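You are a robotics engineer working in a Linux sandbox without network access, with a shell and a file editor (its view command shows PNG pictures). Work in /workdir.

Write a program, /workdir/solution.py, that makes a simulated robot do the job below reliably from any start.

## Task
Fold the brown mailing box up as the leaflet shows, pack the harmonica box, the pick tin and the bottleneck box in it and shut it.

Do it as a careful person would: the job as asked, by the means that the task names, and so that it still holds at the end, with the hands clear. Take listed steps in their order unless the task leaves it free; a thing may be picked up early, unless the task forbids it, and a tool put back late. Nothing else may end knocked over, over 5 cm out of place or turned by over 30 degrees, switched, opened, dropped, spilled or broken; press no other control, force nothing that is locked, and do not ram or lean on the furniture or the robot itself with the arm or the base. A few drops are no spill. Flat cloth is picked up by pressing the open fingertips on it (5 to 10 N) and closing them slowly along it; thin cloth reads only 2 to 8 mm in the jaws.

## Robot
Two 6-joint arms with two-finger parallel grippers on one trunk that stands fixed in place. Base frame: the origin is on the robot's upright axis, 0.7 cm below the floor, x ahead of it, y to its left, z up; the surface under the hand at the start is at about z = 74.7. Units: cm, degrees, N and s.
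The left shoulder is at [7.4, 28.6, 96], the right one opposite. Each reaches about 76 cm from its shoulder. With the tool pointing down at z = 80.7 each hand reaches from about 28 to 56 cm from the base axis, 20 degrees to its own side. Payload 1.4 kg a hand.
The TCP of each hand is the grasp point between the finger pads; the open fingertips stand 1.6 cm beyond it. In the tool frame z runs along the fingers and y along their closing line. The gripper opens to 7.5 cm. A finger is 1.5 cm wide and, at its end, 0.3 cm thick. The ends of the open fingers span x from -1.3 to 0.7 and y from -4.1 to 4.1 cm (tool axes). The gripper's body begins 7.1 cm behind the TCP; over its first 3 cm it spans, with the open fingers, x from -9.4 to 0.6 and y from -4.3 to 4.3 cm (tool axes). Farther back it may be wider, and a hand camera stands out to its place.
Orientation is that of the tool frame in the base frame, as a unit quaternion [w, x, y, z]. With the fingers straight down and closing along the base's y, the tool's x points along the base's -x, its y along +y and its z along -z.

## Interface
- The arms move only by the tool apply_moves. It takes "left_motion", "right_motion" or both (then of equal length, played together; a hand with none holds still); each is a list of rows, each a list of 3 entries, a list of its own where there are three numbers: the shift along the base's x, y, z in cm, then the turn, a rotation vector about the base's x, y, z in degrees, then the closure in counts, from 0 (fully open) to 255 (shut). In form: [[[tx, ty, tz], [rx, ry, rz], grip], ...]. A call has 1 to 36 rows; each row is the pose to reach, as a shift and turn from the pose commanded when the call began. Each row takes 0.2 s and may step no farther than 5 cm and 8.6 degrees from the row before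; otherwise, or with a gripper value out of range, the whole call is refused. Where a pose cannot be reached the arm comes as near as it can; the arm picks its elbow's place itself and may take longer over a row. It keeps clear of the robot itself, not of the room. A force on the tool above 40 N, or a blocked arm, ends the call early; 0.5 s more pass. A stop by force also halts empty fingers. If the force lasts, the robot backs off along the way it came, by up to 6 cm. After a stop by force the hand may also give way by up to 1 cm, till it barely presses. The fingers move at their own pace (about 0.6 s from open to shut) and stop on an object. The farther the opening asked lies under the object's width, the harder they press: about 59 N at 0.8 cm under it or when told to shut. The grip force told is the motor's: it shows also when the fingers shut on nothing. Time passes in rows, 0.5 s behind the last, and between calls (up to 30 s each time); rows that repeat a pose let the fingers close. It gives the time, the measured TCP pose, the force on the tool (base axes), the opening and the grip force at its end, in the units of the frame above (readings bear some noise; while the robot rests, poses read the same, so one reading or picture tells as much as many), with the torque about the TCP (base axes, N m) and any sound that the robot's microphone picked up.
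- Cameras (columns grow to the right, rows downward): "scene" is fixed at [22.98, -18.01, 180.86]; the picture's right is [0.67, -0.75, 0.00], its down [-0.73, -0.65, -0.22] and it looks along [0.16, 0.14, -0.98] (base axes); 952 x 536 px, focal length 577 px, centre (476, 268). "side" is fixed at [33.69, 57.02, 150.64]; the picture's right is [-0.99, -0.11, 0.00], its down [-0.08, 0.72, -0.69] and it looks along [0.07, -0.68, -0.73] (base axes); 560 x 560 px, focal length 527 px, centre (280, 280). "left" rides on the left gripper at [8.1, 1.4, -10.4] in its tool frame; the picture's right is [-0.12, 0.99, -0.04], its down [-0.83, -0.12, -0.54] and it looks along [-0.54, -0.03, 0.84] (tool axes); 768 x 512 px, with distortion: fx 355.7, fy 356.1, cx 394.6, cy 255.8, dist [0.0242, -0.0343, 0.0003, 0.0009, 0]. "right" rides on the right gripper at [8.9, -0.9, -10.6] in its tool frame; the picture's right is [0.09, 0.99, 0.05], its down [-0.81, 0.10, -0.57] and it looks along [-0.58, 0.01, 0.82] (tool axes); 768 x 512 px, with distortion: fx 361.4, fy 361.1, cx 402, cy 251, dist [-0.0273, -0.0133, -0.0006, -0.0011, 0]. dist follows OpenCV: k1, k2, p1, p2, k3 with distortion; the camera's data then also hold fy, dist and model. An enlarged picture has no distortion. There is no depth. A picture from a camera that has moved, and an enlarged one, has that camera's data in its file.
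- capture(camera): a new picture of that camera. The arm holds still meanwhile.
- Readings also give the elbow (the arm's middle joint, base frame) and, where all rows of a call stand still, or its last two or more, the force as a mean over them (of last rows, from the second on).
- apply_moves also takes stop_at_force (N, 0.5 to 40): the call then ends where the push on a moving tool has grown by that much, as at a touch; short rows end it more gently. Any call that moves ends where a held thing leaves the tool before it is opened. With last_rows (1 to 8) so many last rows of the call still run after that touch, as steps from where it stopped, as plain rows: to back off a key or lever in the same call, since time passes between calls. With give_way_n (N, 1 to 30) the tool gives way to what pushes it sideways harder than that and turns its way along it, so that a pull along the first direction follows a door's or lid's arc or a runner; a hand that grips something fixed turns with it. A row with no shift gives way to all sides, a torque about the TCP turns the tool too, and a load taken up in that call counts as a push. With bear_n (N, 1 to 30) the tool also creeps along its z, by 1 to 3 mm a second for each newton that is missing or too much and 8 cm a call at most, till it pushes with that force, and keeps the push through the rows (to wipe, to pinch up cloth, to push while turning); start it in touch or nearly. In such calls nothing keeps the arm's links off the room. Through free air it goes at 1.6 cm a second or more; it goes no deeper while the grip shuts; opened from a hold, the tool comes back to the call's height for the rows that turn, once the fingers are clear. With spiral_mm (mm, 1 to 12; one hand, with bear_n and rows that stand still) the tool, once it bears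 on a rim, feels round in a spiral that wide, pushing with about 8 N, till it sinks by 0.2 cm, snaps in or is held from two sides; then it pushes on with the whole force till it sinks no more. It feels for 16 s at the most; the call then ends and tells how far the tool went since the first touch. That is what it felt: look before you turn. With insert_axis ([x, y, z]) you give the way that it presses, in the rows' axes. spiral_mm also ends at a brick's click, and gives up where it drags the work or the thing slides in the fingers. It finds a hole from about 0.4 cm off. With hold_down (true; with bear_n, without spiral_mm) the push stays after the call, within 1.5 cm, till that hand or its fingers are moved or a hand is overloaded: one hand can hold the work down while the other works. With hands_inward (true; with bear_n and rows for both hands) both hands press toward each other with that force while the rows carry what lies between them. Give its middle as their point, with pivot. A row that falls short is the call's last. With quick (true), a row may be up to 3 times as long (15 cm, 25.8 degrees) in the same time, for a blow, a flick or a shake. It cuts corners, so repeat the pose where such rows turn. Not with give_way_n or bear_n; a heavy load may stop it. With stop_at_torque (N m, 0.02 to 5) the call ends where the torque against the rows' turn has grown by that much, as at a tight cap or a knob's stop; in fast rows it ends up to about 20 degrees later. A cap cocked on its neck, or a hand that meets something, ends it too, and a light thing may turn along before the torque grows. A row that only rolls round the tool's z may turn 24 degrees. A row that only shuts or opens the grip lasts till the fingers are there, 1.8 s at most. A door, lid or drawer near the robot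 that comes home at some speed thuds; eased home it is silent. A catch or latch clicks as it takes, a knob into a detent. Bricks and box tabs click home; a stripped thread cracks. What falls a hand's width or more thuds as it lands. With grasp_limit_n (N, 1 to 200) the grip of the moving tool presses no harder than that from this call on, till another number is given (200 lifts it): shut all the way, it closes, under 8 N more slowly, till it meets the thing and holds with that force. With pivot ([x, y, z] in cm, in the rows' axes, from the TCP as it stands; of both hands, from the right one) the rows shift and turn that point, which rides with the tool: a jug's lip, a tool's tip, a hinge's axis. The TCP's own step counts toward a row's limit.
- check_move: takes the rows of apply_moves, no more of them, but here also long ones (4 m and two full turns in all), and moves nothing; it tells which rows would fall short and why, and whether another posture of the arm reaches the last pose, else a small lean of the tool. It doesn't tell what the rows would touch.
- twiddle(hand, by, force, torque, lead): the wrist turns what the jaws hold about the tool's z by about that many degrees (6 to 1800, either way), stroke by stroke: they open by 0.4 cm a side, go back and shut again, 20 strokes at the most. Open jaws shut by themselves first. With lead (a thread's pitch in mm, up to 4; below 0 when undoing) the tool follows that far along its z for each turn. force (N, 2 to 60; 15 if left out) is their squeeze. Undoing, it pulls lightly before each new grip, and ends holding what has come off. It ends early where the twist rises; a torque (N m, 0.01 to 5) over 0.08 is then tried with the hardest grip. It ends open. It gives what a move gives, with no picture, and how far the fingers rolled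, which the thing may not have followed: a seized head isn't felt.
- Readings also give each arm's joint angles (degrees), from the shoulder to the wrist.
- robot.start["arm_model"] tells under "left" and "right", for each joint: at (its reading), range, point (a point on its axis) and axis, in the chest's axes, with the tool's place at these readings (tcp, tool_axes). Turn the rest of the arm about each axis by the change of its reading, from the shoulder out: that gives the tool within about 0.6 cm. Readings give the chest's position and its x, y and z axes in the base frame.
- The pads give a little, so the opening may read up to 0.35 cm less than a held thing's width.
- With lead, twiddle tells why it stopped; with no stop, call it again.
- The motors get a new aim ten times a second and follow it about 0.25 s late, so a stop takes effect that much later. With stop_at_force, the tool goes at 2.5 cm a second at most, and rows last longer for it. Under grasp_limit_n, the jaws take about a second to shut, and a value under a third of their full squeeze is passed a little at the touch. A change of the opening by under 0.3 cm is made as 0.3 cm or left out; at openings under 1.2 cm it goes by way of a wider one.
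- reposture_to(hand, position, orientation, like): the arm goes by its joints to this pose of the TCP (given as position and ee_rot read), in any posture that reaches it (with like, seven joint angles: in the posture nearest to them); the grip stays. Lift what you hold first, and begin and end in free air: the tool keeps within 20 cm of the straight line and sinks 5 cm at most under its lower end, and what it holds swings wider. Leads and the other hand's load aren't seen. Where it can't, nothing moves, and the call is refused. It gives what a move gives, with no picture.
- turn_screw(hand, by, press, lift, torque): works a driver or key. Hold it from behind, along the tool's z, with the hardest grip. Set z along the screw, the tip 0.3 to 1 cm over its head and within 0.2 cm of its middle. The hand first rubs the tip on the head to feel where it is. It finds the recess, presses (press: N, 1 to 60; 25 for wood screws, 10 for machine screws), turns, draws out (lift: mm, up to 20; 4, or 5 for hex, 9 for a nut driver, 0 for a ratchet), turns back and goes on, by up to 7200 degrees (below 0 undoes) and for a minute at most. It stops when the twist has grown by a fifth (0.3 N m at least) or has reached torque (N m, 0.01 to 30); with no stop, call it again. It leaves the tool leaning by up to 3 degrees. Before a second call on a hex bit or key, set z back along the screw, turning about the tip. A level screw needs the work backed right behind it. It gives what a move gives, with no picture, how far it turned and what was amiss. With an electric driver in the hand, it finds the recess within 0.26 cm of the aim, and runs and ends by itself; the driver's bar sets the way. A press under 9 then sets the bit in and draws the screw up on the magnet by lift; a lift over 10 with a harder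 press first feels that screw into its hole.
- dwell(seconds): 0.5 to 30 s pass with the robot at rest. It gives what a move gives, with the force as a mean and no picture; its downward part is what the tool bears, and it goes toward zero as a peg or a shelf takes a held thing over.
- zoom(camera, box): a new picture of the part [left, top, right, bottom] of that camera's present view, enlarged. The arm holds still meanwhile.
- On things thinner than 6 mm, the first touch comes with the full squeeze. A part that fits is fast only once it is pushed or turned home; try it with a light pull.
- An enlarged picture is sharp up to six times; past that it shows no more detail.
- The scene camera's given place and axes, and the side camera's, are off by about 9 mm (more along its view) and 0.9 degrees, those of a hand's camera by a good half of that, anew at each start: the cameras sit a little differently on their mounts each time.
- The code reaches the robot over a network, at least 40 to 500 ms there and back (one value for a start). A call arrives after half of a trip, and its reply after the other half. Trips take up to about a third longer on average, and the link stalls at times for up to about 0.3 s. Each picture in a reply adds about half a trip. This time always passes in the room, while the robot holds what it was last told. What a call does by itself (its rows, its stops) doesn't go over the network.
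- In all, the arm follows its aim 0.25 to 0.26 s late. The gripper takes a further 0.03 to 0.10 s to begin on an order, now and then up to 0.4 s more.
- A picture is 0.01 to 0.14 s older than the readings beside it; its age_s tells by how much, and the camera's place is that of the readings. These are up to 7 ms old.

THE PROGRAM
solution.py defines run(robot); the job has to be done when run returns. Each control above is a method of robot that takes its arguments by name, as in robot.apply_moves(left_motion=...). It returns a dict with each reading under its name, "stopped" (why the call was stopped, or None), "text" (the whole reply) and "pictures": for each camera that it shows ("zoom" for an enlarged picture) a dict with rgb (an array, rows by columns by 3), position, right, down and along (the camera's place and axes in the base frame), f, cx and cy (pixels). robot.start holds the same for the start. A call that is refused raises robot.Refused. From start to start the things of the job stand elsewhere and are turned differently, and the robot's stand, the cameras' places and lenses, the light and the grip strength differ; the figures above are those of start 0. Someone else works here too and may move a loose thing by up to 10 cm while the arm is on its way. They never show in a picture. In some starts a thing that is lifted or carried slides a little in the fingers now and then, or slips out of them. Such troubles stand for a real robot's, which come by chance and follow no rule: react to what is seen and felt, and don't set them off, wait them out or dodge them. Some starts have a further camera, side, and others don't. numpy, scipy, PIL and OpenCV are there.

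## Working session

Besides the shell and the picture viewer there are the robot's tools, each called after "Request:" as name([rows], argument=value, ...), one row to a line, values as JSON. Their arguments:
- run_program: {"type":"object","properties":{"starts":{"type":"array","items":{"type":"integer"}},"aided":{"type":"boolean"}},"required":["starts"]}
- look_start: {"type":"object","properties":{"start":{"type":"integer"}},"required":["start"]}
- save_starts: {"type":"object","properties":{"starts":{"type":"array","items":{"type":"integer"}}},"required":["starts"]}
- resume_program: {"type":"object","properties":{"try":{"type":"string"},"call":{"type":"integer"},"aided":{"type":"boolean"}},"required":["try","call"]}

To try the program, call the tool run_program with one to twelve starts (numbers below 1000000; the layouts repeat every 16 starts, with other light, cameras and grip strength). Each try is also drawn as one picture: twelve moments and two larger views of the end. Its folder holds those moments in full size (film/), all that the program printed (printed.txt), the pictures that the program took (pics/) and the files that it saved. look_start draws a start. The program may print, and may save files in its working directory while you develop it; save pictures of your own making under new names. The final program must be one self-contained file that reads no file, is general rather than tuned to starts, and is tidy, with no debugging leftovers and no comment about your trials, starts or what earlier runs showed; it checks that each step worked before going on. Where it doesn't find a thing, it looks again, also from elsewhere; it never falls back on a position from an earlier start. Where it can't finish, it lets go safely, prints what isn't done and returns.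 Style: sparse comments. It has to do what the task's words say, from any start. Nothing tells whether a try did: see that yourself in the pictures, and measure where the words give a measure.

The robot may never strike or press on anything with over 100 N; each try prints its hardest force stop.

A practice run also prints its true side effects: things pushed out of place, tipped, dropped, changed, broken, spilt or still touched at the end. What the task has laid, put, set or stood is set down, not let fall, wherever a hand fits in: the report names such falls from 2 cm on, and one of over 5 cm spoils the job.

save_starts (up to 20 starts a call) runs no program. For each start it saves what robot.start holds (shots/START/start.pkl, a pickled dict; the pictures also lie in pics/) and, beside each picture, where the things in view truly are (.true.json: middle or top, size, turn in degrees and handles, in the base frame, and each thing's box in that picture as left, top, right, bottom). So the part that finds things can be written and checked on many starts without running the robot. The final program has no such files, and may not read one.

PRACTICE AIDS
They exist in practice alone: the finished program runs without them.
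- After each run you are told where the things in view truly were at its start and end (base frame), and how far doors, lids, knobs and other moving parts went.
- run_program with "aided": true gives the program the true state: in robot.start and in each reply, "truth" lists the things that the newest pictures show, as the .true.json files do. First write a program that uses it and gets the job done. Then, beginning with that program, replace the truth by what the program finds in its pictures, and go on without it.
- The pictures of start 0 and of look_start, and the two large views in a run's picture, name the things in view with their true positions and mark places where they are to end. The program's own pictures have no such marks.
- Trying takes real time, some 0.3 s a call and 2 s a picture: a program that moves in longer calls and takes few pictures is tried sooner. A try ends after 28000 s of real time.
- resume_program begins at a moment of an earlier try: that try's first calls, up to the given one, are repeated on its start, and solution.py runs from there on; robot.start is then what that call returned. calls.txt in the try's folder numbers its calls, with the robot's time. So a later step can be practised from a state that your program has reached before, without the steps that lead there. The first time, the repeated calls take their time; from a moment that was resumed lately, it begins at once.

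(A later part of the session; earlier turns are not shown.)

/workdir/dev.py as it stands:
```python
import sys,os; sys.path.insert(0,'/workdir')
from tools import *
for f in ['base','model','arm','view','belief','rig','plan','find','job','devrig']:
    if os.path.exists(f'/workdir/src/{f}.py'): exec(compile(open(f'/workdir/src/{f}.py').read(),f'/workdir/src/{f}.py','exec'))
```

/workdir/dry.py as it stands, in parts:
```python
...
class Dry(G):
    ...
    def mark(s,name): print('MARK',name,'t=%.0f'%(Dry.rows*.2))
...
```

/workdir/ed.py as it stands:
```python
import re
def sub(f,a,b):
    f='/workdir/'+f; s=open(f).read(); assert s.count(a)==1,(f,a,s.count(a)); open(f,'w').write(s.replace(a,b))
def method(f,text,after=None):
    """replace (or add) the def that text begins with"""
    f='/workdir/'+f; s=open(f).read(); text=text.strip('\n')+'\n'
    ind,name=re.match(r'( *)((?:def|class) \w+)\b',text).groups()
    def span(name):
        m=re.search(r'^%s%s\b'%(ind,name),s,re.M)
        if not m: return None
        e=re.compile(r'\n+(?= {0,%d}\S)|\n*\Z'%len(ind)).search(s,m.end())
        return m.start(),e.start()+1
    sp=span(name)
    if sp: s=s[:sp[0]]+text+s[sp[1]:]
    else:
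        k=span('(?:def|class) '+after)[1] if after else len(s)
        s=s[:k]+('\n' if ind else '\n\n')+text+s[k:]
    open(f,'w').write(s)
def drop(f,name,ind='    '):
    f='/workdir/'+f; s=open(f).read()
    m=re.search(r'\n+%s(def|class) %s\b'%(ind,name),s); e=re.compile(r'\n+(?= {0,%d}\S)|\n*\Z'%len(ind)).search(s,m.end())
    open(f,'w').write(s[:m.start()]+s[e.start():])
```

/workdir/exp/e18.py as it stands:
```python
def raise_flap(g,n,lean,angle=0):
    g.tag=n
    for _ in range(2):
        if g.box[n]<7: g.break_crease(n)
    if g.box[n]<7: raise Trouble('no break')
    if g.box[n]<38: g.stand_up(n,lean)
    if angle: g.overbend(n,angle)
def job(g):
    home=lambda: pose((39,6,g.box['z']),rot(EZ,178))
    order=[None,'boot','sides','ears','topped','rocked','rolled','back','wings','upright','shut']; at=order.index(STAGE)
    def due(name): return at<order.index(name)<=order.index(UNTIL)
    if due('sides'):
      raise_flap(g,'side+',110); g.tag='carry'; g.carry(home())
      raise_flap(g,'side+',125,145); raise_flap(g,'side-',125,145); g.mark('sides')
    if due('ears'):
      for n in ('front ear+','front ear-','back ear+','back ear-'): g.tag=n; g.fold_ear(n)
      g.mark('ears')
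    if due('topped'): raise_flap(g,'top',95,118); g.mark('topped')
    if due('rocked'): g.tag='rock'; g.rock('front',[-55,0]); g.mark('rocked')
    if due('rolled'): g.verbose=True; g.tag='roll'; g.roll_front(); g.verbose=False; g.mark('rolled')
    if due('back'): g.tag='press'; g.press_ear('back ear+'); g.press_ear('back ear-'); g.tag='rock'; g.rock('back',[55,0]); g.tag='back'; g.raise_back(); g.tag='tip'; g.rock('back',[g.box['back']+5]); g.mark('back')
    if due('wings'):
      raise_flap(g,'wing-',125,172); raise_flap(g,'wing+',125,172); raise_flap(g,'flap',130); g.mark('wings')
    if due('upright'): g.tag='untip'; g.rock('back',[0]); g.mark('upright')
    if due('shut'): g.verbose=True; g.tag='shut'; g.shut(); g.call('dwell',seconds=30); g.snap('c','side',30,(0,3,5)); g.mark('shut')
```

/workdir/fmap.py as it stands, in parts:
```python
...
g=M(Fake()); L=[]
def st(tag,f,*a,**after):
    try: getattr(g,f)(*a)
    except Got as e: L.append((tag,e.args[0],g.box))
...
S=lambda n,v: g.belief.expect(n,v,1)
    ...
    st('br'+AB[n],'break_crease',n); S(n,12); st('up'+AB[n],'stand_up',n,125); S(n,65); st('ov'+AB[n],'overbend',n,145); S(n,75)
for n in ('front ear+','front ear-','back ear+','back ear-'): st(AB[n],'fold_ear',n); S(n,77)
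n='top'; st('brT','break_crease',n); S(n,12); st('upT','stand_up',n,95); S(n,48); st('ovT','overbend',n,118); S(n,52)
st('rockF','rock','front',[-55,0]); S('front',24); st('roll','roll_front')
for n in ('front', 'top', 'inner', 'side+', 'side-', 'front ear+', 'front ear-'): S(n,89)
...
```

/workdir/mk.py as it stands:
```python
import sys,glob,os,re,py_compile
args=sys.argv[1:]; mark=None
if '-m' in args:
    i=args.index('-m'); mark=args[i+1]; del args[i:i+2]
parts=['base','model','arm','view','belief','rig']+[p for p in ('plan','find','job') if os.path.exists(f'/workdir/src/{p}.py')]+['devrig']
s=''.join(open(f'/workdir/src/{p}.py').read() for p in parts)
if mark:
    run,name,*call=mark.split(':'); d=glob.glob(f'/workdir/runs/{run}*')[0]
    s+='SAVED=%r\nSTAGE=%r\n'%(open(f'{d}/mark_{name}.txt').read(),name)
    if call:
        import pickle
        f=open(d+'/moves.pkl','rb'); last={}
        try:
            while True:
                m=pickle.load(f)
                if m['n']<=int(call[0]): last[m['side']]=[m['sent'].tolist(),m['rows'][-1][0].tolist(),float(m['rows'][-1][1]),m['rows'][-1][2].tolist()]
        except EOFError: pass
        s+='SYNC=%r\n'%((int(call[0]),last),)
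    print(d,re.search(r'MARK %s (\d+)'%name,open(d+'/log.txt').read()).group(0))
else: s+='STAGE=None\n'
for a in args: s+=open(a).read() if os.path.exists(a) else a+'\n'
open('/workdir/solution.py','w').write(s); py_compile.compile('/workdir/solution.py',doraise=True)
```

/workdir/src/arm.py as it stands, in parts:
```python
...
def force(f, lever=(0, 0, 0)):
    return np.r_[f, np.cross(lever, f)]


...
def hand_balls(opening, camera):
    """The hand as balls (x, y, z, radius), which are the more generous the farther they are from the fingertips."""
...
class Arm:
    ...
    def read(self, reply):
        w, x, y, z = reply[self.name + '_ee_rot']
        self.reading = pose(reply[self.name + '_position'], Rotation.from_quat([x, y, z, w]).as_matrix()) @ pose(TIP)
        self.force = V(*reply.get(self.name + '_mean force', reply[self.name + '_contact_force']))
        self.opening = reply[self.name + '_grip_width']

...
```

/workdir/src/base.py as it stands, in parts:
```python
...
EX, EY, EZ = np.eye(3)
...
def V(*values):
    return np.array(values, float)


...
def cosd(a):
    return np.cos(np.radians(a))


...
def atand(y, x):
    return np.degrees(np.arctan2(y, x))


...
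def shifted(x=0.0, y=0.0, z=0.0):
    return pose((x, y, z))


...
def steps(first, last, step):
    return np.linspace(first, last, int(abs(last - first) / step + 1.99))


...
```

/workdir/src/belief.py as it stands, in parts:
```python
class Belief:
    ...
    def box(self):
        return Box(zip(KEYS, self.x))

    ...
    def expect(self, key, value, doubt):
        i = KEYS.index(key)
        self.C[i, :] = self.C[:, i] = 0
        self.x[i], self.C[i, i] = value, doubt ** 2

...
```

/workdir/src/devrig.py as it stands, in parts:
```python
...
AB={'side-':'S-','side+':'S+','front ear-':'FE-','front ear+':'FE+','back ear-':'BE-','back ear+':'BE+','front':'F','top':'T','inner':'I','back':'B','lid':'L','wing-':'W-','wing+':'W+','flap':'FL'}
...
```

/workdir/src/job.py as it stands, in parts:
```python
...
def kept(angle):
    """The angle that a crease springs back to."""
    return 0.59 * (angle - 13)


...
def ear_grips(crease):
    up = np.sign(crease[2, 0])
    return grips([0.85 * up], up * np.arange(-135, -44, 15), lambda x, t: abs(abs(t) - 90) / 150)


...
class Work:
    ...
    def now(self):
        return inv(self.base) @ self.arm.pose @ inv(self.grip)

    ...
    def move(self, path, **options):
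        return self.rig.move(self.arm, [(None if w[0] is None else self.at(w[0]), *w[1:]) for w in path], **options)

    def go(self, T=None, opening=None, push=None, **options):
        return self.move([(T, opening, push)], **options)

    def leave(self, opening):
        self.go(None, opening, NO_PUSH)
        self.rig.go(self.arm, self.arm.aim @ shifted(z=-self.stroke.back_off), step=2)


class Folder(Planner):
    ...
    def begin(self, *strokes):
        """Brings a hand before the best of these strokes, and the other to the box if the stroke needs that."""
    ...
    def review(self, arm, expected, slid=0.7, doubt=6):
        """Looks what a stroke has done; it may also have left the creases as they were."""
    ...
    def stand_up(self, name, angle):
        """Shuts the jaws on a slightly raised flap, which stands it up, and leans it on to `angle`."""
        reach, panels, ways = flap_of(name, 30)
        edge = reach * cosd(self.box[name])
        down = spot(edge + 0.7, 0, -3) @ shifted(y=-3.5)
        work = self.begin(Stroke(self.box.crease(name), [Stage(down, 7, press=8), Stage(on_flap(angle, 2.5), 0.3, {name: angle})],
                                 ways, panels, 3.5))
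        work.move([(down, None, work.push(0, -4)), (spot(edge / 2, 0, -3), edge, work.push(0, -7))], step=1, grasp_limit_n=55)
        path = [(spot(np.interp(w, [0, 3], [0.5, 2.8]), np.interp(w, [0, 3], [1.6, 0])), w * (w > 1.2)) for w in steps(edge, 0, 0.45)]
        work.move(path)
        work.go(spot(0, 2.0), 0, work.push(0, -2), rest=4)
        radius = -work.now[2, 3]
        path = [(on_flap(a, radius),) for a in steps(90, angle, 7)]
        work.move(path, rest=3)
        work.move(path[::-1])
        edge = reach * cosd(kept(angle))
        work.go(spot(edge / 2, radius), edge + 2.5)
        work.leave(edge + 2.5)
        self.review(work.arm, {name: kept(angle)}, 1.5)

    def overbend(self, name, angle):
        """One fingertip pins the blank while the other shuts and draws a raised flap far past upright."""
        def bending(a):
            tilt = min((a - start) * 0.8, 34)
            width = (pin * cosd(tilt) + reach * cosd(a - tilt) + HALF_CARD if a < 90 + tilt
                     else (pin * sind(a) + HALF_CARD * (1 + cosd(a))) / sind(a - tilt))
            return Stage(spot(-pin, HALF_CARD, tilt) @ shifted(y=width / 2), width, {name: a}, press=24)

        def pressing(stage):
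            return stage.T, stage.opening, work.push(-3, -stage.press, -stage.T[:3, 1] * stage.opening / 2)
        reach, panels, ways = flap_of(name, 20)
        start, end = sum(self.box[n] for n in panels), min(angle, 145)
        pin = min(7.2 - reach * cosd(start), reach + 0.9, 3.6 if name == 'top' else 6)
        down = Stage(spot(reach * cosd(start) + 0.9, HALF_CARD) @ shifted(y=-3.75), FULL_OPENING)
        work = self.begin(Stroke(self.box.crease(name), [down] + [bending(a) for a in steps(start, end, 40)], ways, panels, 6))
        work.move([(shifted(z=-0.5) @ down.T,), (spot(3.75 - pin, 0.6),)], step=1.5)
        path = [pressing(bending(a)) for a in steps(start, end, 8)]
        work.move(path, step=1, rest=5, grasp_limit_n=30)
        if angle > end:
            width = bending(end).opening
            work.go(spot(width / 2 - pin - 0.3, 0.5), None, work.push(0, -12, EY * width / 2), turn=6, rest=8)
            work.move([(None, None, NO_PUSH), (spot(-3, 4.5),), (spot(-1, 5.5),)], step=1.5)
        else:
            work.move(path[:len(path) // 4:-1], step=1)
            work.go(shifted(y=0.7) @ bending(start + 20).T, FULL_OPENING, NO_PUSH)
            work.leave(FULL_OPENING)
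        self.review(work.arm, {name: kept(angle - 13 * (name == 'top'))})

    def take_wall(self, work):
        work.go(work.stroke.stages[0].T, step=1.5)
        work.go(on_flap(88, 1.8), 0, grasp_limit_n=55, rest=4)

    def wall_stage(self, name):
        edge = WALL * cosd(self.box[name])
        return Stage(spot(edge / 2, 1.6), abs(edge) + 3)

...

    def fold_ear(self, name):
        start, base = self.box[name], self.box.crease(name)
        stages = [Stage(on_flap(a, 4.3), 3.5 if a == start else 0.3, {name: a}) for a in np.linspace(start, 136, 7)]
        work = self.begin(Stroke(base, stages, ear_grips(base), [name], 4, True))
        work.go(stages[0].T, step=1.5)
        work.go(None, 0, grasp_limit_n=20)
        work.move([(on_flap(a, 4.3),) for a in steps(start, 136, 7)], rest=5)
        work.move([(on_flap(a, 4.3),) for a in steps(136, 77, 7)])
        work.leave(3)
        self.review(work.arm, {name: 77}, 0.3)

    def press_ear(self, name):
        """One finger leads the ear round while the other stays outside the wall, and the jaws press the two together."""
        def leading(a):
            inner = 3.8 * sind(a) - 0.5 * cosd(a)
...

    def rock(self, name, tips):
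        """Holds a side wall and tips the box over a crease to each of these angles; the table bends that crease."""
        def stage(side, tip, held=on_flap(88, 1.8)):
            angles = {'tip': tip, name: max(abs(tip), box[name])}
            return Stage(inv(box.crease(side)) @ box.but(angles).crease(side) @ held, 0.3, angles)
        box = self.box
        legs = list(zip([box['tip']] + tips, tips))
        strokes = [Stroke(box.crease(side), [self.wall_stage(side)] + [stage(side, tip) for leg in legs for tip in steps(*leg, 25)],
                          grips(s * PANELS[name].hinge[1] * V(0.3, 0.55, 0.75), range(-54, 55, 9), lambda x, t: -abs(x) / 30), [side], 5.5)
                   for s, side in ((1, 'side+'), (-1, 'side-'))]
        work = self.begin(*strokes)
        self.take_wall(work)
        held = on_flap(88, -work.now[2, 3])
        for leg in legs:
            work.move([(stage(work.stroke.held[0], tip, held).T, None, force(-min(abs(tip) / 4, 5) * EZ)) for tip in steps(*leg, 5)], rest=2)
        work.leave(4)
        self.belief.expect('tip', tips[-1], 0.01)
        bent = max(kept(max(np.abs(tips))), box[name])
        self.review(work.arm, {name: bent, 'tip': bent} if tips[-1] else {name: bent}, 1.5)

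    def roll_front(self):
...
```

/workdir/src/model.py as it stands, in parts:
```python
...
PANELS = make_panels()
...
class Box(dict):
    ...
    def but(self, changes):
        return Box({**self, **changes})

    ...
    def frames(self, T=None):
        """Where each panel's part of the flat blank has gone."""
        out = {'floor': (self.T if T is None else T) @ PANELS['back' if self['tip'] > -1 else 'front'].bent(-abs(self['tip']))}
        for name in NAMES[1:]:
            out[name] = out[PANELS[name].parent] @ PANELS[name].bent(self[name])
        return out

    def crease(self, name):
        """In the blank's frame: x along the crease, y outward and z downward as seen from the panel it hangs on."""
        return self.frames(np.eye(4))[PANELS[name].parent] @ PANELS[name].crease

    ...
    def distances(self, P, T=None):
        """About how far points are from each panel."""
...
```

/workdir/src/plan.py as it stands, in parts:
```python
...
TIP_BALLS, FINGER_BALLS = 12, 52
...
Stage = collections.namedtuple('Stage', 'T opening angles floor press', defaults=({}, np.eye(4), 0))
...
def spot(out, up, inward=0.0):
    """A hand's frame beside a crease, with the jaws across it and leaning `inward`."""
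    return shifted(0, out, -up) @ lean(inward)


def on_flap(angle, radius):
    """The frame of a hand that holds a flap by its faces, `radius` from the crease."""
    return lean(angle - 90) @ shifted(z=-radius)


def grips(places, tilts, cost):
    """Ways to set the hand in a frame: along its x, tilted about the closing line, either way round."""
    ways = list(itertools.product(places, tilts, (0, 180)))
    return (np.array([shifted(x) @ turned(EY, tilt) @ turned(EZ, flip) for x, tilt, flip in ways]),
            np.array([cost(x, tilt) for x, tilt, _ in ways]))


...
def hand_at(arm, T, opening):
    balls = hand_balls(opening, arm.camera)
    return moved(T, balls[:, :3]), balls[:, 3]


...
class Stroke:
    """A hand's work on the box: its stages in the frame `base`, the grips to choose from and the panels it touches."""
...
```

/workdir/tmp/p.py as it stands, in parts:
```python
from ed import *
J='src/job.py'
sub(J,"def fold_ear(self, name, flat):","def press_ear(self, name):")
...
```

```bash
cd /workdir && cat > tmp/e.py <<'EOF'
from ed import *
method('src/job.py','''
def flap_of(name, tilt, span=4):
    """A flap's length and panels, and the ways to set a hand across its crease."""
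    panels = ['top', 'inner'] if name == 'top' else [name]
    span = 6 if 'side' in name else span
    return (sum(PANELS[n].reach for n in panels), panels,
            grips(steps(-span, span, 2), np.linspace(-tilt, tilt, 5), lambda x, t: abs(x) / 50 + abs(t) / tilt / 3))
''')
sub('src/job.py',"reach, panels, ways = flap_of(name, 20)","reach, panels, ways = flap_of(name, 20, 1.5 if name == 'top' else 4)")
method('src/job.py','''
    def fold_ear(self, name):
        start, side = self.box[name], PANELS[name].parent
        base = self.box.but({side: 88}).crease(name)
        around = Stage(shifted(z=3.6 * cosd(self.box[side])) @ on_flap(start, 4.3), 4)
        stages = [Stage(on_flap(a, 4.3), 0.3, {name: a, side: 88}) for a in np.linspace(start, 136, 6)]
        work = self.begin(Stroke(base, [around] + stages, ear_grips(base), [name], 4, True))
        work.go(around.T, step=1.5)
        work.go(None, 0, grasp_limit_n=20)
        work.move([(on_flap(a, 4.3),) for a in steps(start, 136, 7)], rest=5)
        work.move([(on_flap(a, 4.3),) for a in steps(136, 77, 7)])
        work.leave(3)
        self.review(work.arm, {name: 77}, 0.3)
''')
EOF
./py tmp/e.py; time ./py fmap.py "(33,35,37,39,41,43)" "(-8,-4,0,4,8,12,16)" "(165,180,195)"
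```

```text
3.0290749073028564
(39, 4, 180) brT=0.0
(41, 4, 180) brT=0.0
(39, 0, 180) brT=0.0
(39, -4, 195) brT=0.0
(39, -8, 195) brT=0.0
(39, 8, 180) BE-=0.4 brT=0.0
(41, 16, 165) brT=0.0 shut=0.2
(41, -4, 180) brT=0.0 shut=0.2
(39, -4, 180) brT=0.0 shut=0.2
(43, 0, 180) brT=0.0 shut=0.2
(41, 0, 180) brT=0.0 shut=0.2
(37, 8, 180) upS+=0.2 brT=0.0
(43, 4, 180) brT=0.0 shut=0.2
(37, 4, 180) brS+=0.3 upS+=0.2 brT=0.0
(39, -8, 180) FE-=0.4 brT=0.0 shut=0.2
(43, -4, 180) brT=0.0 ovW+=0.4 shut=0.2
(39, 0, 195) brT=0.0 ovW+=0.3
(37, 0, 180) brS+=0.2 upS+=0.2 brT=0.0
real	1m6.411s
user	2m5.342s
sys	0m0.642s
```

```bash
cd /workdir && cat > tmp/w2.py <<'EOF'
from fmap import *
for t,(st,*_),box in L:
    if t=='brT':
        s=st.stages[-1]; P,r=hand_at(g.left,st.poses[:,-1],s.opening); D=box.but(s.angles).distances(P,s.floor)
        for i in range(0,len(P),2):
            out=[]
            for n,d in D.items():
                if n in st.held: continue
                c=(d[i]-r)[TIP_BALLS:]; out.append((c.min(),n,c.argmin()+TIP_BALLS))
            c,n,k=min(out); print('x%.0f t%.0f'%(st.grips[i][0,3],atand(st.grips[i][0,2],st.grips[i][2,2])),'%.1f'%c,n,hand_balls(s.opening,g.left.camera)[k],P[i,k])
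EOF
./py tmp/w2.py | head -30
```

```text
x-4 t-15 -1.4 front ear- [-4.41 -3.87 -5.7   1.3 ] [-6.78 -9.61  5.48]
x-4 t-7 -1.2 front ear- [-2.31 -3.87 -5.7   1.24] [-5.55 -9.98  4.9 ]
x-4 t0 -1.4 front ear- [-0.22 -3.87 -5.7   1.21] [ -4.22 -10.11   4.68]
x-4 t7 -1.7 front ear- [-2.98 -4.1  -7.2   1.57] [-7.9  -9.37  5.45]
x-4 t15 -1.3 front ear- [-0.45 -4.1  -7.2   1.53] [-6.3  -9.32  5.53]
x-2 t-15 -1.2 front ear- [-6.5  -3.87 -5.7   1.39] [-6.8  -9.33  5.94]
x-2 t-7 -1.4 front ear- [-4.41 -3.87 -5.7   1.3 ] [-5.63 -9.84  5.13]
x-2 t0 -1.4 front ear- [-5.52 -4.1  -7.2   1.64] [-7.52 -9.13  5.83]
x-2 t7 -1.5 front ear- [-5.52 -4.1  -7.2   1.64] [-8.41 -9.54  5.17]
x-2 t15 -1.6 front ear- [-2.98 -4.1  -7.2   1.57] [-6.74 -9.67  4.97]
x0 t-15 -0.8 front ear- [-6.5  -3.87 -5.7   1.39] [-4.8  -9.33  5.94]
x0 t-7 -1.4 front ear- [-6.5  -3.87 -5.7   1.39] [-5.7  -9.69  5.36]
x0 t0 -1.5 front ear- [-8.05 -4.1  -7.2   1.75] [-8.05 -9.13  5.83]
x0 t7 -1.7 front ear- [-5.52 -4.1  -7.2   1.64] [-6.41 -9.54  5.17]
x0 t15 -1.8 side- [-7.7  -4.   -9.4   2.33] [-9.87 -9.27  5.79]
x2 t-15 -0.8 front ear+ [-0.22 -3.87 -5.7   1.21] [  3.26 -10.19   4.56]
x2 t-7 -0.9 front ear- [-6.5  -3.87 -5.7   1.39] [-3.7  -9.69  5.36]
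x2 t0 -1.5 front ear- [-6.5  -3.87 -5.7   1.39] [ -4.5  -10.11   4.68]
x2 t7 -1.7 front ear- [-8.05 -4.1  -7.2   1.75] [-6.92 -9.72  4.89]
x2 t15 -2.2 front ear- [-7.7  -4.   -9.4   2.33] [-7.87 -9.27  5.79]
x4 t-15 -1.1 front ear+ [-0.22 -3.87 -5.7   1.21] [  5.26 -10.19   4.56]
x4 t-7 -1.3 front ear+ [-0.22 -3.87 -5.7   1.21] [  4.52 -10.13   4.66]
x4 t0 -1.2 front ear+ [-0.22 -3.87 -5.7   1.21] [  3.78 -10.11   4.68]
x4 t7 -1.7 front ear- [-8.05 -4.1  -7.2   1.75] [-4.92 -9.72  4.89]
x4 t15 -2.0 front ear- [-7.7  -4.   -9.4   2.33] [-5.87 -9.27  5.79]
```

```bash
cd /workdir && python3 - <<'EOF'
s=open('fmap.py').read()
a="for n in ('front ear+','front ear-','back ear+','back ear-'): st(AB[n],'fold_ear',n); S(n,77)\n"
s=s.replace(a,'').replace("st('rockF'",a+"st('rockF'")
open('fmap.py','w').write(s)
s=open('exp/e18.py').read()
a="    if due('topped'): raise_flap(g,'top',95,118); g.mark('topped')\n"
s=s.replace(a,'').replace("    if due('ears'):",a+"    if due('ears'):").replace("'ears','topped'","'topped','ears'")
open('exp/e18.py','w').write(s)
EOF
time ./py fmap.py "(33,35,37,39,41,43)" "(-8,-4,0,4,8,12,16)" "(165,180,195)"; python3 mk.py -m 059:sides exp/common.py "UNTIL='shut'" exp/e18.py; ./py dry.py 7
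```

```text
2.7283382415771484
(39, 0, 180) 
(39, 4, 180) BE-=0.3
(39, 8, 180) BE-=0.3
(41, 4, 180) BE-=0.3
(41, 16, 165) shut=0.2
(37, 4, 180) brS+=0.3 upS+=0.2
(41, 0, 180) BE-=0.4 shut=0.2
(43, 0, 180) BE-=0.2 shut=0.2
(39, -4, 180) FE+=0.2 shut=0.2
(37, 8, 180) upS+=0.2 BE-=0.1
(43, 4, 180) BE-=0.1 shut=0.2
(41, -4, 180) FE+=0.2 BE+=0.4 shut=0.2
(37, 0, 180) brS+=0.2 upS+=0.2 FE+=0.3
(39, 8, 165) brW+=0.1 upW+=0.1
(41, 8, 165) brS-=0.1 FE-=0.3 BE-=0.2 shut=0.2
(39, 16, 165) brW+=0.1 upW+=0.1 shut=0.2
(39, 4, 165) brW+=0.1 upW+=0.1 shut=0.2
(41, -8, 195) brS-=0.1 FE+=0.1 BE-=0.3 back=0.3
/workdir/runs/059_start7 MARK sides 112
== 7
MARK topped t=44
  choose 0.10 right x1 t-90 (array([ 0. , -5.5]), array([ 0.,  0., -1.])) 0.1s
MARK ears t=143
MARK rocked t=166
MARK rolled t=199
  choose 0.00 None  0.0s
  why left x-3 t-54 ease [ 2.8  3.   2.9  3.6  1.3 -1.6 -1.6  1.3  3.6  2.9] room [ 2.9 -0.4 -0.2 -0.1 -0.1 -0.1 -0.1 -0.1 -0.1 -0.2] q [-40.  80.  14.  88.  -0.  50.]
  why right x-5 t9 ease [-0.1  0.1 -0.3  2.3  3.9  2.1  2.1  3.9  2.3 -0.3] room [ 4.2  2.6  2.7  2.7  2.7 -0.2 -0.2  2.7  2.7  2.7] q [ 38.  73.  35.  67.  -8. -50.]
  choose 0.48 right x0 t10 (array([0., 0.]), array([0., 0., 1.])) 0.0s
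  choose 0.00 None  0.0s
  why left x-3 t-54 ease [ 2.8  3.   2.9  3.8  1.7 -0.8] room [ 2.9 -0.4 -0.2 -0.1 -0.1 -0.1] q [-39.  79.  14.  86.   4.  52.]
  why right x-3 t18 ease [0.8 0.7 0.3 2.7 3.5 1.9] room [ 3.3  1.   1.1  1.1  1.1 -0. ] q [ 37.  68.  46.  56. -15. -49.]
MARK back t=307
MARK wings t=424
  choose 0.00 None  0.0s
  why left x-3 t-54 ease [-0.1  0.3 -0.   3.1  2.9] room [ 3.1 -0.2 -0.1 -0.1 -0.2] q [-36.  61.  38.  76.   7.  55.]
  why right x-5 t9 ease [ 3.   3.2  3.1  2.9 -0.3] room [ 1.2 -0.4  0.1  0.1  0.1] q [ 38.  73.  35.  67.  -8. -50.]
MARK upright t=437
TROUBLE shut the right hand found no clear way
real	0m59.797s
user	1m53.196s
sys	0m0.454s
```

```bash
cd /workdir && python3 mk.py -m 059:sides exp/common.py "UNTIL='rolled'" exp/e18.py
```

```text
/workdir/runs/059_start7 MARK sides 112
```

Request:
resume_program(try="059_start7", call=112, aided=true)

```text
start 7: the program ran to its end; ended at 234 s after 22 calls; force stops 0; side effects: none; picture: runs/060_start7/film.png
truly, at the start (base frame, cm): brown mailing box middle [36.7, 19.4, 73.7], turned 170.0 degrees; harmonica box middle [66.9, 11.5, 75.8], turned 157.0 degrees; brown mailing box inside top [36.7, 19.2, 73.9], turned 170.0 degrees; pick tin middle [66.4, 4.9, 75.6], turned 166.0 degrees; bottleneck box middle [61.2, -2.2, 76.0], turned 83.0 degrees; teal band t-shirt middle [32.4, -41.2, 76.7], its own corners (two of the hem, then the upper outer ends) [[24.5, -41.4, 73.7], [31.7, -40.8, 73.7], [37.0, -51.3, 73.7], [27.2, -33.4, 73.7]], the middle of its top edge [40.7, -43.8, 74.1], 20% lying open; brown mailing box right side middle [25.6, 21.2, 73.7], turned to 0.0 degrees (shut 90.0, open 0.0); brown mailing box front wall middle [38.7,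 30.9, 73.7], turned to -0.0 degrees (shut 90.0, open 0.0); brown mailing box right front ear middle [27.6, 32.8, 73.7], turned to -0.0 degrees (shut 90.0, open 0.0); brown mailing box wall top middle [39.1, 33.8, 73.7], turned to -0.0 degrees (shut 90.0, open 0.0); brown mailing box inner wall middle [39.6, 36.6, 73.7], turned to 0.0 degrees (shut 90.0, open 0.0); brown mailing box back wall middle [34.7, 7.8, 73.7], turned to -0.0 degrees (shut 90.0, open 0.0); brown mailing box right back ear middle [23.7, 9.7, 73.7], turned to 0.0 degrees (shut 90.0, open 0.0); brown mailing box left side middle [47.8, 17.5, 73.7], turned to 0.0 degrees (shut 90.0, open 0.0); brown mailing box left front ear middle [49.7, 29.1, 73.7], turned to -0.0 degrees (shut 90.0, open 0.0); brown mailing box left back ear middle [45.8, 6.0, 73.7], turned to 0.0 degrees (shut 90.0, open 0.0)
truly, at the end (base frame, cm): brown mailing box middle [38.7, 5.8, 73.7], turned 178.0 degrees; harmonica box middle [67.0, 11.4, 75.8], turned 158.0 degrees; brown mailing box inside top [38.7, 5.6, 73.9], turned 178.0 degrees; pick tin middle [66.6, 4.8, 75.6], turned 167.0 degrees; bottleneck box middle [61.5, -2.4, 76.0], turned 84.0 degrees; brown mailing box inner wall middle [39.2, 23.2, 74.4], turned to 10.1 degrees (shut 90.0, open 0.0); brown mailing box wall top middle [39.1, 20.4, 73.7], turned to 4.4 degrees (shut 90.0, open 0.0); brown mailing box front wall middle [39.0, 17.5, 73.7], turned to -0.1 degrees (shut 90.0, open 0.0); brown mailing box right front ear middle [29.6, 17.8, 76.2], turned to -0.1 degrees (shut 90.0, open 0.0); brown mailing box left front ear middle [48.3, 17.3, 76.2], turned to -0.6 degrees (shut 90.0, open 0.0); brown mailing box right side middle [29.3, 6.1, 76.2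], turned to 72.3 degrees (shut 90.0, open 0.0); brown mailing box left side middle [47.9, 5.5, 76.2], turned to 76.9 degrees (shut 90.0, open 0.0); brown mailing box back wall middle [38.4, -5.9, 73.7], turned to 0.0 degrees (shut 90.0, open 0.0); brown mailing box right back ear middle [28.9, -5.6, 76.1], turned to -0.1 degrees (shut 90.0, open 0.0); brown mailing box left back ear middle [47.6, -6.1, 76.2], turned to -0.7 degrees (shut 90.0, open 0.0); teal band t-shirt middle [32.4, -41.2, 76.7], its own corners (two of the hem, then the upper outer ends) [[24.5, -41.4, 73.7], [31.7, -40.8, 73.7], [37.0, -51.3, 73.7], [27.2, -33.4, 73.7]], the middle of its top edge [40.7, -43.8, 74.1], 20% lying open
truly, parts that move: brown mailing box right side turns from 90 (shut) to 0 (open) degrees: 0 at the start, 0 to 134.1 on the way, 72.3 at the end; brown mailing box front wall turns from 90 (shut) to 0 (open) degrees: -0 at the start, -0.1 to 0.2 on the way, -0.1 at the end; brown mailing box right front ear turns from 90 (shut) to 0 (open) degrees: -0 at the start, -0.1 to -0 on the way, -0.1 at the end; brown mailing box wall top turns from 90 (shut) to 0 (open) degrees: -0 at the start, -0 to 17.5 on the way, 4.4 at the end; brown mailing box inner wall turns from 90 (shut) to 0 (open) degrees: 0 at the start, 0 to 29.7 on the way, 10.1 at the end; brown mailing box back wall turns from 90 (shut) to 0 (open) degrees: -0 at the start, -0 to 0.1 on the way, 0 at the end; brown mailing box right back ear turns from 90 (shut) to 0 (open) degrees: 0 at the start, -0.1 to 0 on the way, -0.1 at the end; brown mailing box left side turns from 90 (shut) to 0 (open) degrees: 0 at the start, 0 to 140.2 on the way, 76.9 at the end
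```

```bash
cd /workdir && ./lg
```

```text
runs/060_start7
[123] top R sup: box 38.7 6.2 178 (-0.1 -0.0 +0.0 +0) S-=77 S+=72 BE-=-1 T=4 I=4(0) 
[134] top R sup: box 38.7 5.8 178 (-0.1 +0.0 +0.0 +0) S-=77 S+=72 BE-=-1 T=4(11) I=10(0) 
  ADOPT ['top', 'inner']
TROUBLE Trouble('no break') ['  File "solution.py", line 1496, in raise_flap', "    if g.box[n]<7: raise Trouble('no break')", '                   ^^^^^^^^^^^^^^^^^^^^^^^^^']
```

```bash
cd /workdir && python3 - <<'EOF'
s=open('exp/e18.py').read()
s=s.replace("    g.tag=n\n    for _","    g.tag=n; A=lambda: sum(g.box[k] for k in flap_of(n,1)[1])\n    for _").replace("g.box[n]<","A()<")
open('exp/e18.py','w').write(s)
EOF
python3 mk.py -m 059:sides exp/common.py "UNTIL='rolled'" exp/e18.py
```

```text
/workdir/runs/059_start7 MARK sides 112
```

Request:
resume_program(try="059_start7", call=112, aided=true)

```text
start 7: the program ran to its end; ended at 480 s after 145 calls; force stops 0; side effects: wj box inner is still touched; wj box lid is still touched; picture: runs/061_start7/film.png
truly, at the start (base frame, cm): brown mailing box middle [36.7, 19.4, 73.7], turned 170.0 degrees; harmonica box middle [66.9, 11.5, 75.8], turned 157.0 degrees; brown mailing box inside top [36.7, 19.2, 73.9], turned 170.0 degrees; pick tin middle [66.4, 4.9, 75.6], turned 166.0 degrees; bottleneck box middle [61.2, -2.2, 76.0], turned 83.0 degrees; teal band t-shirt middle [32.4, -41.2, 76.7], its own corners (two of the hem, then the upper outer ends) [[24.5, -41.4, 73.7], [31.7, -40.8, 73.7], [37.0, -51.3, 73.7], [27.2, -33.4, 73.7]], the middle of its top edge [40.7, -43.8, 74.1], 20% lying open; brown mailing box right side middle [25.6, 21.2, 73.7], turned to 0.0 degrees (shut 90.0, open 0.0); brown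 mailing box front wall middle [38.7, 30.9, 73.7], turned to -0.0 degrees (shut 90.0, open 0.0); brown mailing box right front ear middle [27.6, 32.8, 73.7], turned to -0.0 degrees (shut 90.0, open 0.0); brown mailing box wall top middle [39.1, 33.8, 73.7], turned to -0.0 degrees (shut 90.0, open 0.0); brown mailing box inner wall middle [39.6, 36.6, 73.7], turned to 0.0 degrees (shut 90.0, open 0.0); brown mailing box back wall middle [34.7, 7.8, 73.7], turned to -0.0 degrees (shut 90.0, open 0.0); brown mailing box right back ear middle [23.7, 9.7, 73.7], turned to 0.0 degrees (shut 90.0, open 0.0); brown mailing box left side middle [47.8, 17.5, 73.7], turned to 0.0 degrees (shut 90.0, open 0.0); brown mailing box left front ear middle [49.7, 29.1, 73.7], turned to -0.0 degrees (shut 90.0, open 0.0); brown mailing box left back ear middle [45.8, 6.0, 73.7], turned to 0.0 degrees (shut 90.0, open 0.0)
truly, at the end (base frame, cm): brown mailing box middle [38.6, 2.7, 73.7], turned 179.0 degrees; harmonica box middle [67.0, 11.4, 75.8], turned 158.0 degrees; brown mailing box inside top [38.6, 2.5, 73.9], turned 179.0 degrees; pick tin middle [66.6, 4.8, 75.6], turned 167.0 degrees; bottleneck box middle [61.5, -2.4, 76.0], turned 84.0 degrees; brown mailing box inner wall middle [38.7, 12.0, 81.4], turned to 15.9 degrees (shut 90.0, open 0.0); brown mailing box lid middle [38.3, -20.3, 73.7], turned to 0.0 degrees (shut 90.0, open 0.0); brown mailing box wall top middle [38.7, 13.3, 78.9], turned to 32.1 degrees (shut 90.0, open 0.0); brown mailing box left lid wing middle [48.5, -20.7, 73.7], turned to 0.2 degrees (shut 90.0, open 0.0); brown mailing box right front ear middle [32.1, 11.9, 77.0], turned to 83.2 degrees (shut 90.0, open 0.0); brown mailing box front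 wall middle [38.7, 12.6, 76.2], turned to 71.7 degrees (shut 90.0, open 0.0); brown mailing box lid flap middle [38.2, -31.0, 73.7], turned to 0.1 degrees (shut 90.0, open 0.0); brown mailing box left front ear middle [45.0, 11.7, 76.8], turned to 84.5 degrees (shut 90.0, open 0.0); brown mailing box back wall middle [38.4, -9.1, 73.7], turned to -0.0 degrees (shut 90.0, open 0.0); brown mailing box right side middle [29.2, 2.7, 76.2], turned to 73.2 degrees (shut 90.0, open 0.0); brown mailing box left back ear middle [45.0, -7.0, 76.8], turned to 73.6 degrees (shut 90.0, open 0.0)
truly, parts that move: brown mailing box right side turns from 90 (shut) to 0 (open) degrees: 0 at the start, 0 to 89.4 on the way, 73.2 at the end; brown mailing box front wall turns from 90 (shut) to 0 (open) degrees: -0 at the start, -0.5 to 99.2 on the way, 71.7 at the end; brown mailing box right front ear turns from 90 (shut) to 0 (open) degrees: -0 at the start, -0.3 to 137.5 on the way, 83.2 at the end; brown mailing box wall top turns from 90 (shut) to 0 (open) degrees: -0 at the start, -0 to 54.3 on the way, 32.1 at the end; brown mailing box inner wall turns from 90 (shut) to 0 (open) degrees: 0 at the start, -0.1 to 30.1 on the way, 15.9 at the end; brown mailing box back wall turns from 90 (shut) to 0 (open) degrees: -0 at the start, -3.7 to 2.6 on the way, -0 at the end; brown mailing box right back ear turns from 90 (shut) to 0 (open) degrees: 0 at the start, -0.5 to 134.3 on the way, 72.4 at the end; brown mailing box left side turns from 90 (shut) to 0 (open) degrees: 0 at the start, 0 to 88.3 on the way, 77.2 at the end
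```

```bash
cd /workdir && ./lg
```

```text
runs/061_start7
[124] top R sup: box 38.8 6.7 179 (-0.1 +0.0 +0.0 -1) S-=77 S+=72 BE-=-1 T=4(8) I=5(0) 
   [137] scene 0.32 BAD
   [138] side 0.29 BAD
   [139] left 0.34 BAD
[139] top R sup: box 38.8 2.3 178 (-0.1 +4.4 +0.0 +0) S-=77 S+=72 T=5(48) I=5(0) 
  ADOPT ['y', 'top', 'inner']
[151] top R sup: box 38.8 2.4 178 (-0.2 +0.0 +0.0 +0) S-=77 S+=72 BE-=-1 T=5 I=5 
MARK topped 152
[166] front ear+ R sup: box 38.6 2.3 179 (-0.1 +0.1 +0.0 -0) S+=73 FE+=73 T=5 I=5 
[177] front ear- R sup: box 38.6 2.4 179 (-0.1 -0.0 +0.0 -0) S-=77 FE-=73 FE+=73 F=1 T=5 I=5 
[193] back ear+ R sup: box 38.3 2.3 179 (-0.1 +0.1 +0.0 +0) S-=77 S+=73 FE+=73 BE+=72 
  choose 0.59 right x1 t-90 (array([ 0. , -5.5]), array([-0.24,  0.24, -0.94])) 0.1s
[208] back ear- R sup: box 38.3 2.3 179 (-0.2 +0.0 +0.0 +0) S-=78 S+=73 FE-=73 FE+=73 BE-=74 BE+=72 T=5 I=5 
MARK ears 209
   [223] left 0.49
[223] rock R sup: box 38.6 2.7 179 (-0.1 -0.0 +0.0 +0) S-=74 S+=73 FE-=73 FE+=73 BE-=74 BE+=72 F=20(13) T=5 I=5 
  ADOPT ['front']
MARK rocked 224
[227] roll :   | L[2.1 -22.0 5.8] F[0 0 1] w0.0
[230] roll :   | L[1.3 -19.6 2.9] F[0 -1 2] w0.0
[231] roll : TILT3 FE-=86 FE+=86 F=82 T=13 I=13 B=3 | L[1.3 -8.7 9.6] F[2 -4 -0] w0.0
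[232] roll : TILT2 S+=69 FE-=105 FE+=103 F=95 T=14 | L[1.3 -7.7 9.0] F[2 -3 2] w2.0
[233] roll :  FE-=111 FE+=107 F=96 T=19 I=18 | L[1.3 -8.6 8.0] F[-0 -3 3] w4.3
[234] roll :  FE-=114 FE+=111 F=97 T=24 I=20 | L[1.3 -8.6 7.6] F[2 -5 4] w5.3
[235] roll :  FE-=115 FE+=116 F=98 T=30 I=21 | L[1.4 -8.5 7.3] F[1 -1 5] w5.6
[236] roll :  FE-=118 FE+=118 T=33 I=22 | L[1.3 -8.4 7.0] F[-0 -2 8] w5.6
[237] roll :  S+=70 FE-=121 FE+=122 T=36 I=23 | L[1.3 -8.3 6.8] F[2 -3 8] w5.9
[238] roll :  S+=70 FE-=123 FE+=123 T=37 I=24 | L[1.3 -8.2 6.6] F[0 -1 10] w5.9
[239] roll :  S+=71 FE-=125 FE+=126 T=38 I=26 | L[1.3 -8.2 6.5] F[-1 -1 10] w5.9
[240] roll :  S+=72 FE-=127 FE+=127 T=39 I=27 | L[1.3 -8.1 6.4] F[2 -2 13] w5.9
[241] roll :  FE-=128 FE+=128 T=40 I=27 | L[1.3 -8.1 6.3] F[0 -2 16] w5.9
[242] roll :  FE-=129 FE+=129 T=41 I=28 | L[1.2 -8.1 6.2] F[-0 -2 20] w5.9
[243] roll :  FE-=130 FE+=130 T=42 I=29 | L[1.2 -8.0 6.1] F[0 -2 23] w5.9
[244] roll :  FE-=131 FE+=131 T=42 I=30 | L[1.2 -8.0 6.1] F[-0 -1 23] w5.9
[245] roll :  FE-=132 FE+=132 T=43 | L[1.2 -8.1 6.0] F[3 -2 23] w5.9
[246] roll :  FE-=133 FE+=133 T=44 | L[1.2 -8.0 6.0] F[-1 -3 24] w5.9
[247] roll :  FE-=134 FE+=134 T=45 | L[1.3 -8.0 5.9] F[1 -2 23] w5.9
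[248] roll :  S-=76 S+=76 FE-=135 FE+=135 T=46 | L[1.4 -6.4 5.3] F[8 -6 28] w2.4
[249] roll :  S-=77 S+=77 FE-=138 FE+=137 T=52 I=24 | L[0.9 -6.4 5.4] F[4 -1 27] w0.0
[250] roll :  S+=78 T=54 I=23 | L[0.9 -5.1 5.6] F[5 1 26] w2.9
[251] roll :  S+=75 FE-=95 FE+=98 F=80 T=53 I=28 | L[1.4 -8.3 6.1] F[0 1 27] w0.0
[252] roll :  S+=76 FE-=96 FE+=100 F=82 T=54 I=25 | L[1.3 -8.1 6.2] F[-3 3 4] w0.0
[253] roll :  S+=73 FE-=84 FE+=83 F=72 T=32 I=16 | L[2.4 -8.9 9.0] F[1 -1 -1] w0.0
[256] roll R sup: box 38.6 2.7 179 (-0.2 -0.1 +0.0 +0) S+=73 FE-=84(95) FE+=83 BE-=74 F=72(80) T=32(75) I=16(103) 
  ADOPT ['front', 'top', 'inner', 'front ear-']
MARK rolled 257
```

```bash
cd /workdir && for r in 043 044 045 046 047 048 049 050; do echo "== $r"; grep -E " T=| I=" runs/${r}_start7/log.txt | sed -E 's/box [0-9. -]+//; s/\([-+0-9. ]+\) //; s/BE[-+]=[0-9?()]+ //g' | cut -c1-130 | awk 'NR%2==1' | head -16; done
```

```text
== 043
[268] lock : S+=83 FE-=84 FE+=82 F=53 T=53 I=50 | L[0.1 -9.0 8.1] F[1 -0 -0] w6.4
[274] lock : FE+=82 F=56 I=67 | L[0.3 -9.5 3.8] F[0 -3 5] w4.6
[277] lock : S+=84 FE-=80 FE+=79 F=40 T=55 I=60 | L[0.4 -10.7 2.7] F[0 -5 9] w4.3
[281] lock : FE-=78 FE+=77 F=0 T=60 I=40 | L[0.8 -12.7 1.6] F[1 -6 8] w0.2
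[283] lock : F=3 T=64 I=53 | L[0.7 -11.1 1.4] F[3 -6 5] w3.0
== 044
[242] roll : TILT3 FE-=88 FE+=88 F=83 T=7 I=6 B=3 | L[-0.1 -9.3 9.7] F[2 -2 0] w0.0
[244] roll : FE-=109 FE+=109 F=94 T=17 I=12 | L[-0.1 -8.8 8.3] F[1 -5 2] w3.4
[246] roll : FE-=111 FE+=111 T=34 I=13 | L[-0.1 -8.7 7.7] F[1 -4 5] w4.8
[248] roll : S-=79 FE-=108 FE+=108 T=52 I=13 | L[-0.1 -8.4 6.9] F[0 -1 4] w5.6
[250] roll : FE-=97 FE+=97 F=91 T=40 I=5 | L[-0.1 -9.0 7.8] F[0 -2 3] w4.6
[252] roll : I=16 | L[-0.1 -8.6 7.1] F[2 -3 8] w5.3
[254] roll : FE-=98 FE+=98 T=45 I=38 | L[-0.1 -8.5 6.2] F[0 -1 6] w5.6
[256] roll : S-=82 S+=82 FE-=97 FE+=97 T=42 I=57 | L[-0.1 -8.4 5.4] F[-0 -2 9] w5.3
[258] roll : S-=84 S+=84 FE-=89 FE+=89 F=88 T=45 I=86 | L[-0.0 -7.8 3.7] F[-0 0 7] w3.8
[260] roll : S-=86 S+=86 T=48 I=100 | L[-0.1 -8.1 2.8] F[-0 1 6] w2.7
[263] roll : T=57 I=121 | L[-0.0 -8.8 1.1] F[0 0 2] w1.0
[267] roll snap: S-=88 S+=88 FE-=90 FE+=90 F=90 T=59 I=121 W-=1 W+=1? | L[-0.0 -8.8 1.0] F[-0 1 1] w0.8
[269] roll : TILT1 S+=86 FE-=89 FE+=88 F=81 T=34 I=86 B=1 | L[0.6 -8.0 4.9] F[-3 1 -1] w4.0
== 045
[242] roll : TILT3 FE-=88 FE+=88 F=82 T=7 I=6 B=3 | L[-0.1 -9.4 9.6] F[1 -2 -0] w0.0
[244] roll : FE-=109 FE+=109 F=94 T=16 I=12 | L[-0.1 -8.3 8.4] F[0 -4 1] w2.2
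[246] roll : S-=79 T=33 | L[-0.1 -7.7 7.8] F[1 -4 4] w2.8
[248] roll : FE-=108 FE+=108 T=52 | L[-0.1 -7.1 6.8] F[2 -3 6] w2.8
[250] roll : S-=81 S+=80 FE-=111 FE+=111 T=58 I=15 | L[-0.1 -7.0 6.4] F[2 -3 8] w2.8
[252] roll : FE-=99 FE+=99 T=49 I=10 | L[0.0 -7.5 7.2] F[1 -3 2] w2.8
[254] roll : I=24 | L[0.0 -7.3 6.6] F[5 -3 8] w2.8
[256] roll : T=46 I=45 | L[-0.0 -7.2 5.7] F[2 -2 9] w2.8
[258] roll : FE-=91 FE+=91 F=88 T=46 I=37 | L[-0.2 -7.9 6.5] F[-3 2 1] w5.7
[260] roll : S-=84 S+=84 F=85 I=53 | L[-0.1 -7.7 4.9] F[0 0 4] w5.1
[262] roll : S-=86 S+=86 FE-=93 FE+=93 F=90 I=68 | L[-0.1 -7.6 3.8] F[-1 1 5] w3.7
[264] roll : S-=87 S+=87 FE-=91 FE+=91 T=59 I=88 | L[-0.2 -8.0 2.7] F[0 1 3] w2.9
[267] roll : S-=88 S+=88 FE-=90 FE+=90 T=63 I=116 | L[-0.2 -8.8 1.2] F[-1 1 3] w0.9
[272] roll : F=88 T=53 I=102 | L[-0.2 -8.5 1.2] F[-1 1 -2] w4.0
[276] roll R sup: S-=87 S+=87 FE-=88(82) FE+=88 F=78 T=38 I=81 W-=1 W+=1? | L[0.7 -8.4 4.9] F[-3 2 -2] w4.0
== 046
== 047
== 048
== 049
[258] lock : S-=90 S+=90 FE-=90 FE+=90 F=88 T=91 I=51 | L[1.8 -7.3 0.8] F[-0 1 -0] w4.0
[260] lock : S-=89 S+=88 F=90 T=72 I=108 | L[1.9 -8.7 0.3] F[0 0 1] w0.9
[269] lock snap: S-=89 S+=88 FE-=90 FE+=90 F=90 T=70 I=109 W-=1 W+=1? | L[1.8 -8.7 0.3] F[1 -0 -0] w3.0
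== 050
[258] lock : S-=90 S+=90 FE+=90 F=88 T=91 I=51 | L[1.8 -7.3 0.8] F[-0 1 -0] w4.0
[260] lock : T=75 I=104 | L[1.7 -8.7 0.6] F[2 0 0] w3.0
[263] z snap: S-=88? S+=88 FE-=90 FE+=90 F=90 T=76 I=103 W-=1 W+=1 | L[1.6 -8.8 8.0] F[-2 1 -1] w0.0
[266] z : T=80 I=99 | L[1.5 -8.8 5.3] F[0 -0 14] w0.0
[269] z snap: S-=88? S+=89 FE-=90 FE+=90 F=90 T=82 I=97 W-=1 W+=1 | L[1.6 -8.9 5.2] F[-0 1 28] w0.0
```

```bash
cd /workdir && cat > tmp/e.py <<'EOF'
from ed import *
sub('src/model.py',"PANELS['back' if self['tip'] > -1 else 'front'].bent(-abs(self['tip']))","PANELS['back'].bent(-self['tip'])")
method('src/job.py','''
    def rock(self, name, tips):
        """Holds a side wall and tips the box over a crease to each of these angles; the table bends that crease."""
        def tipped(tip):
            return Stage(on_flap(88, 1.8), 0.3, {name: max(tip, box[name])}, PANELS[name].bent(box['tip'] - tip))
        box = self.box
        legs = list(zip([box['tip']] + tips, tips))
        toward = np.sign(PANELS[name].hinge[1]) * V(2.7, 5, 6.9)
        work = self.begin(*[Stroke(box.crease(side), [self.wall_stage(side)] + [tipped(tip) for leg in legs for tip in steps(*leg, 25)],
                                   grips(s * toward, range(-54, 55, 9), lambda x, t: -abs(x) / 30), [side], 5.5)
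                            for s, side in ((1, 'side+'), (-1, 'side-'))])
        self.take_wall(work)
        base, held = work.stroke.base, on_flap(88, -work.now[2, 3])
        for leg in legs:
            work.move([(inv(base) @ tipped(tip).floor @ base @ held, None, force(-min(tip / 4, 5) * EZ)) for tip in steps(*leg, 5)], rest=2)
        work.leave(4)
        self.belief.expect('tip', tips[-1], 0.01)
        bent = max(kept(max(tips)), box[name])
        self.review(work.arm, {name: bent, 'tip': bent} if tips[-1] else {name: bent}, 1.5)
''')
sub('src/job.py',"edge = reach * cosd(self.box[name])\n        down = spot(edge + 0.7","edge = reach * cosd(sum(self.box[n] for n in panels))\n        down = spot(edge + 0.7")
EOF
./py tmp/e.py; sed -i "s/\[-55,0\]/[55,0]/" fmap.py
python3 - <<'EOF'
s=open('/workdir/exp/e18.py').read()
s=s.replace("[-55,0]","[55,0]").replace("    if due('topped'): raise_flap(g,'top',95,118); g.mark('topped')\n","    if due('cracked'): g.tag='rockT'; g.verbose=True; g.rock('top',[46,0]); g.verbose=False; g.mark('cracked')\n")
s=s.replace("    if due('rocked')","    if due('topped'): g.verbose=True; raise_flap(g,'top',92,145); g.verbose=False; g.mark('topped')\n    if due('rocked')").replace("'topped','ears'","'cracked','ears','topped'")
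open('/workdir/exp/e18.py','w').write(s)
EOF
python3 mk.py -m 059:sides exp/common.py "UNTIL='rocked'" exp/e18.py; ./py dry.py 7
```

```text
/workdir/runs/059_start7 MARK sides 112
== 7
MARK cracked t=15
  choose 0.47 right x1 t-75 (array([ 0. , -5.5]), array([ 0.  ,  0.62, -0.79])) 0.1s
MARK ears t=116
MARK topped t=155
MARK rocked t=172
```

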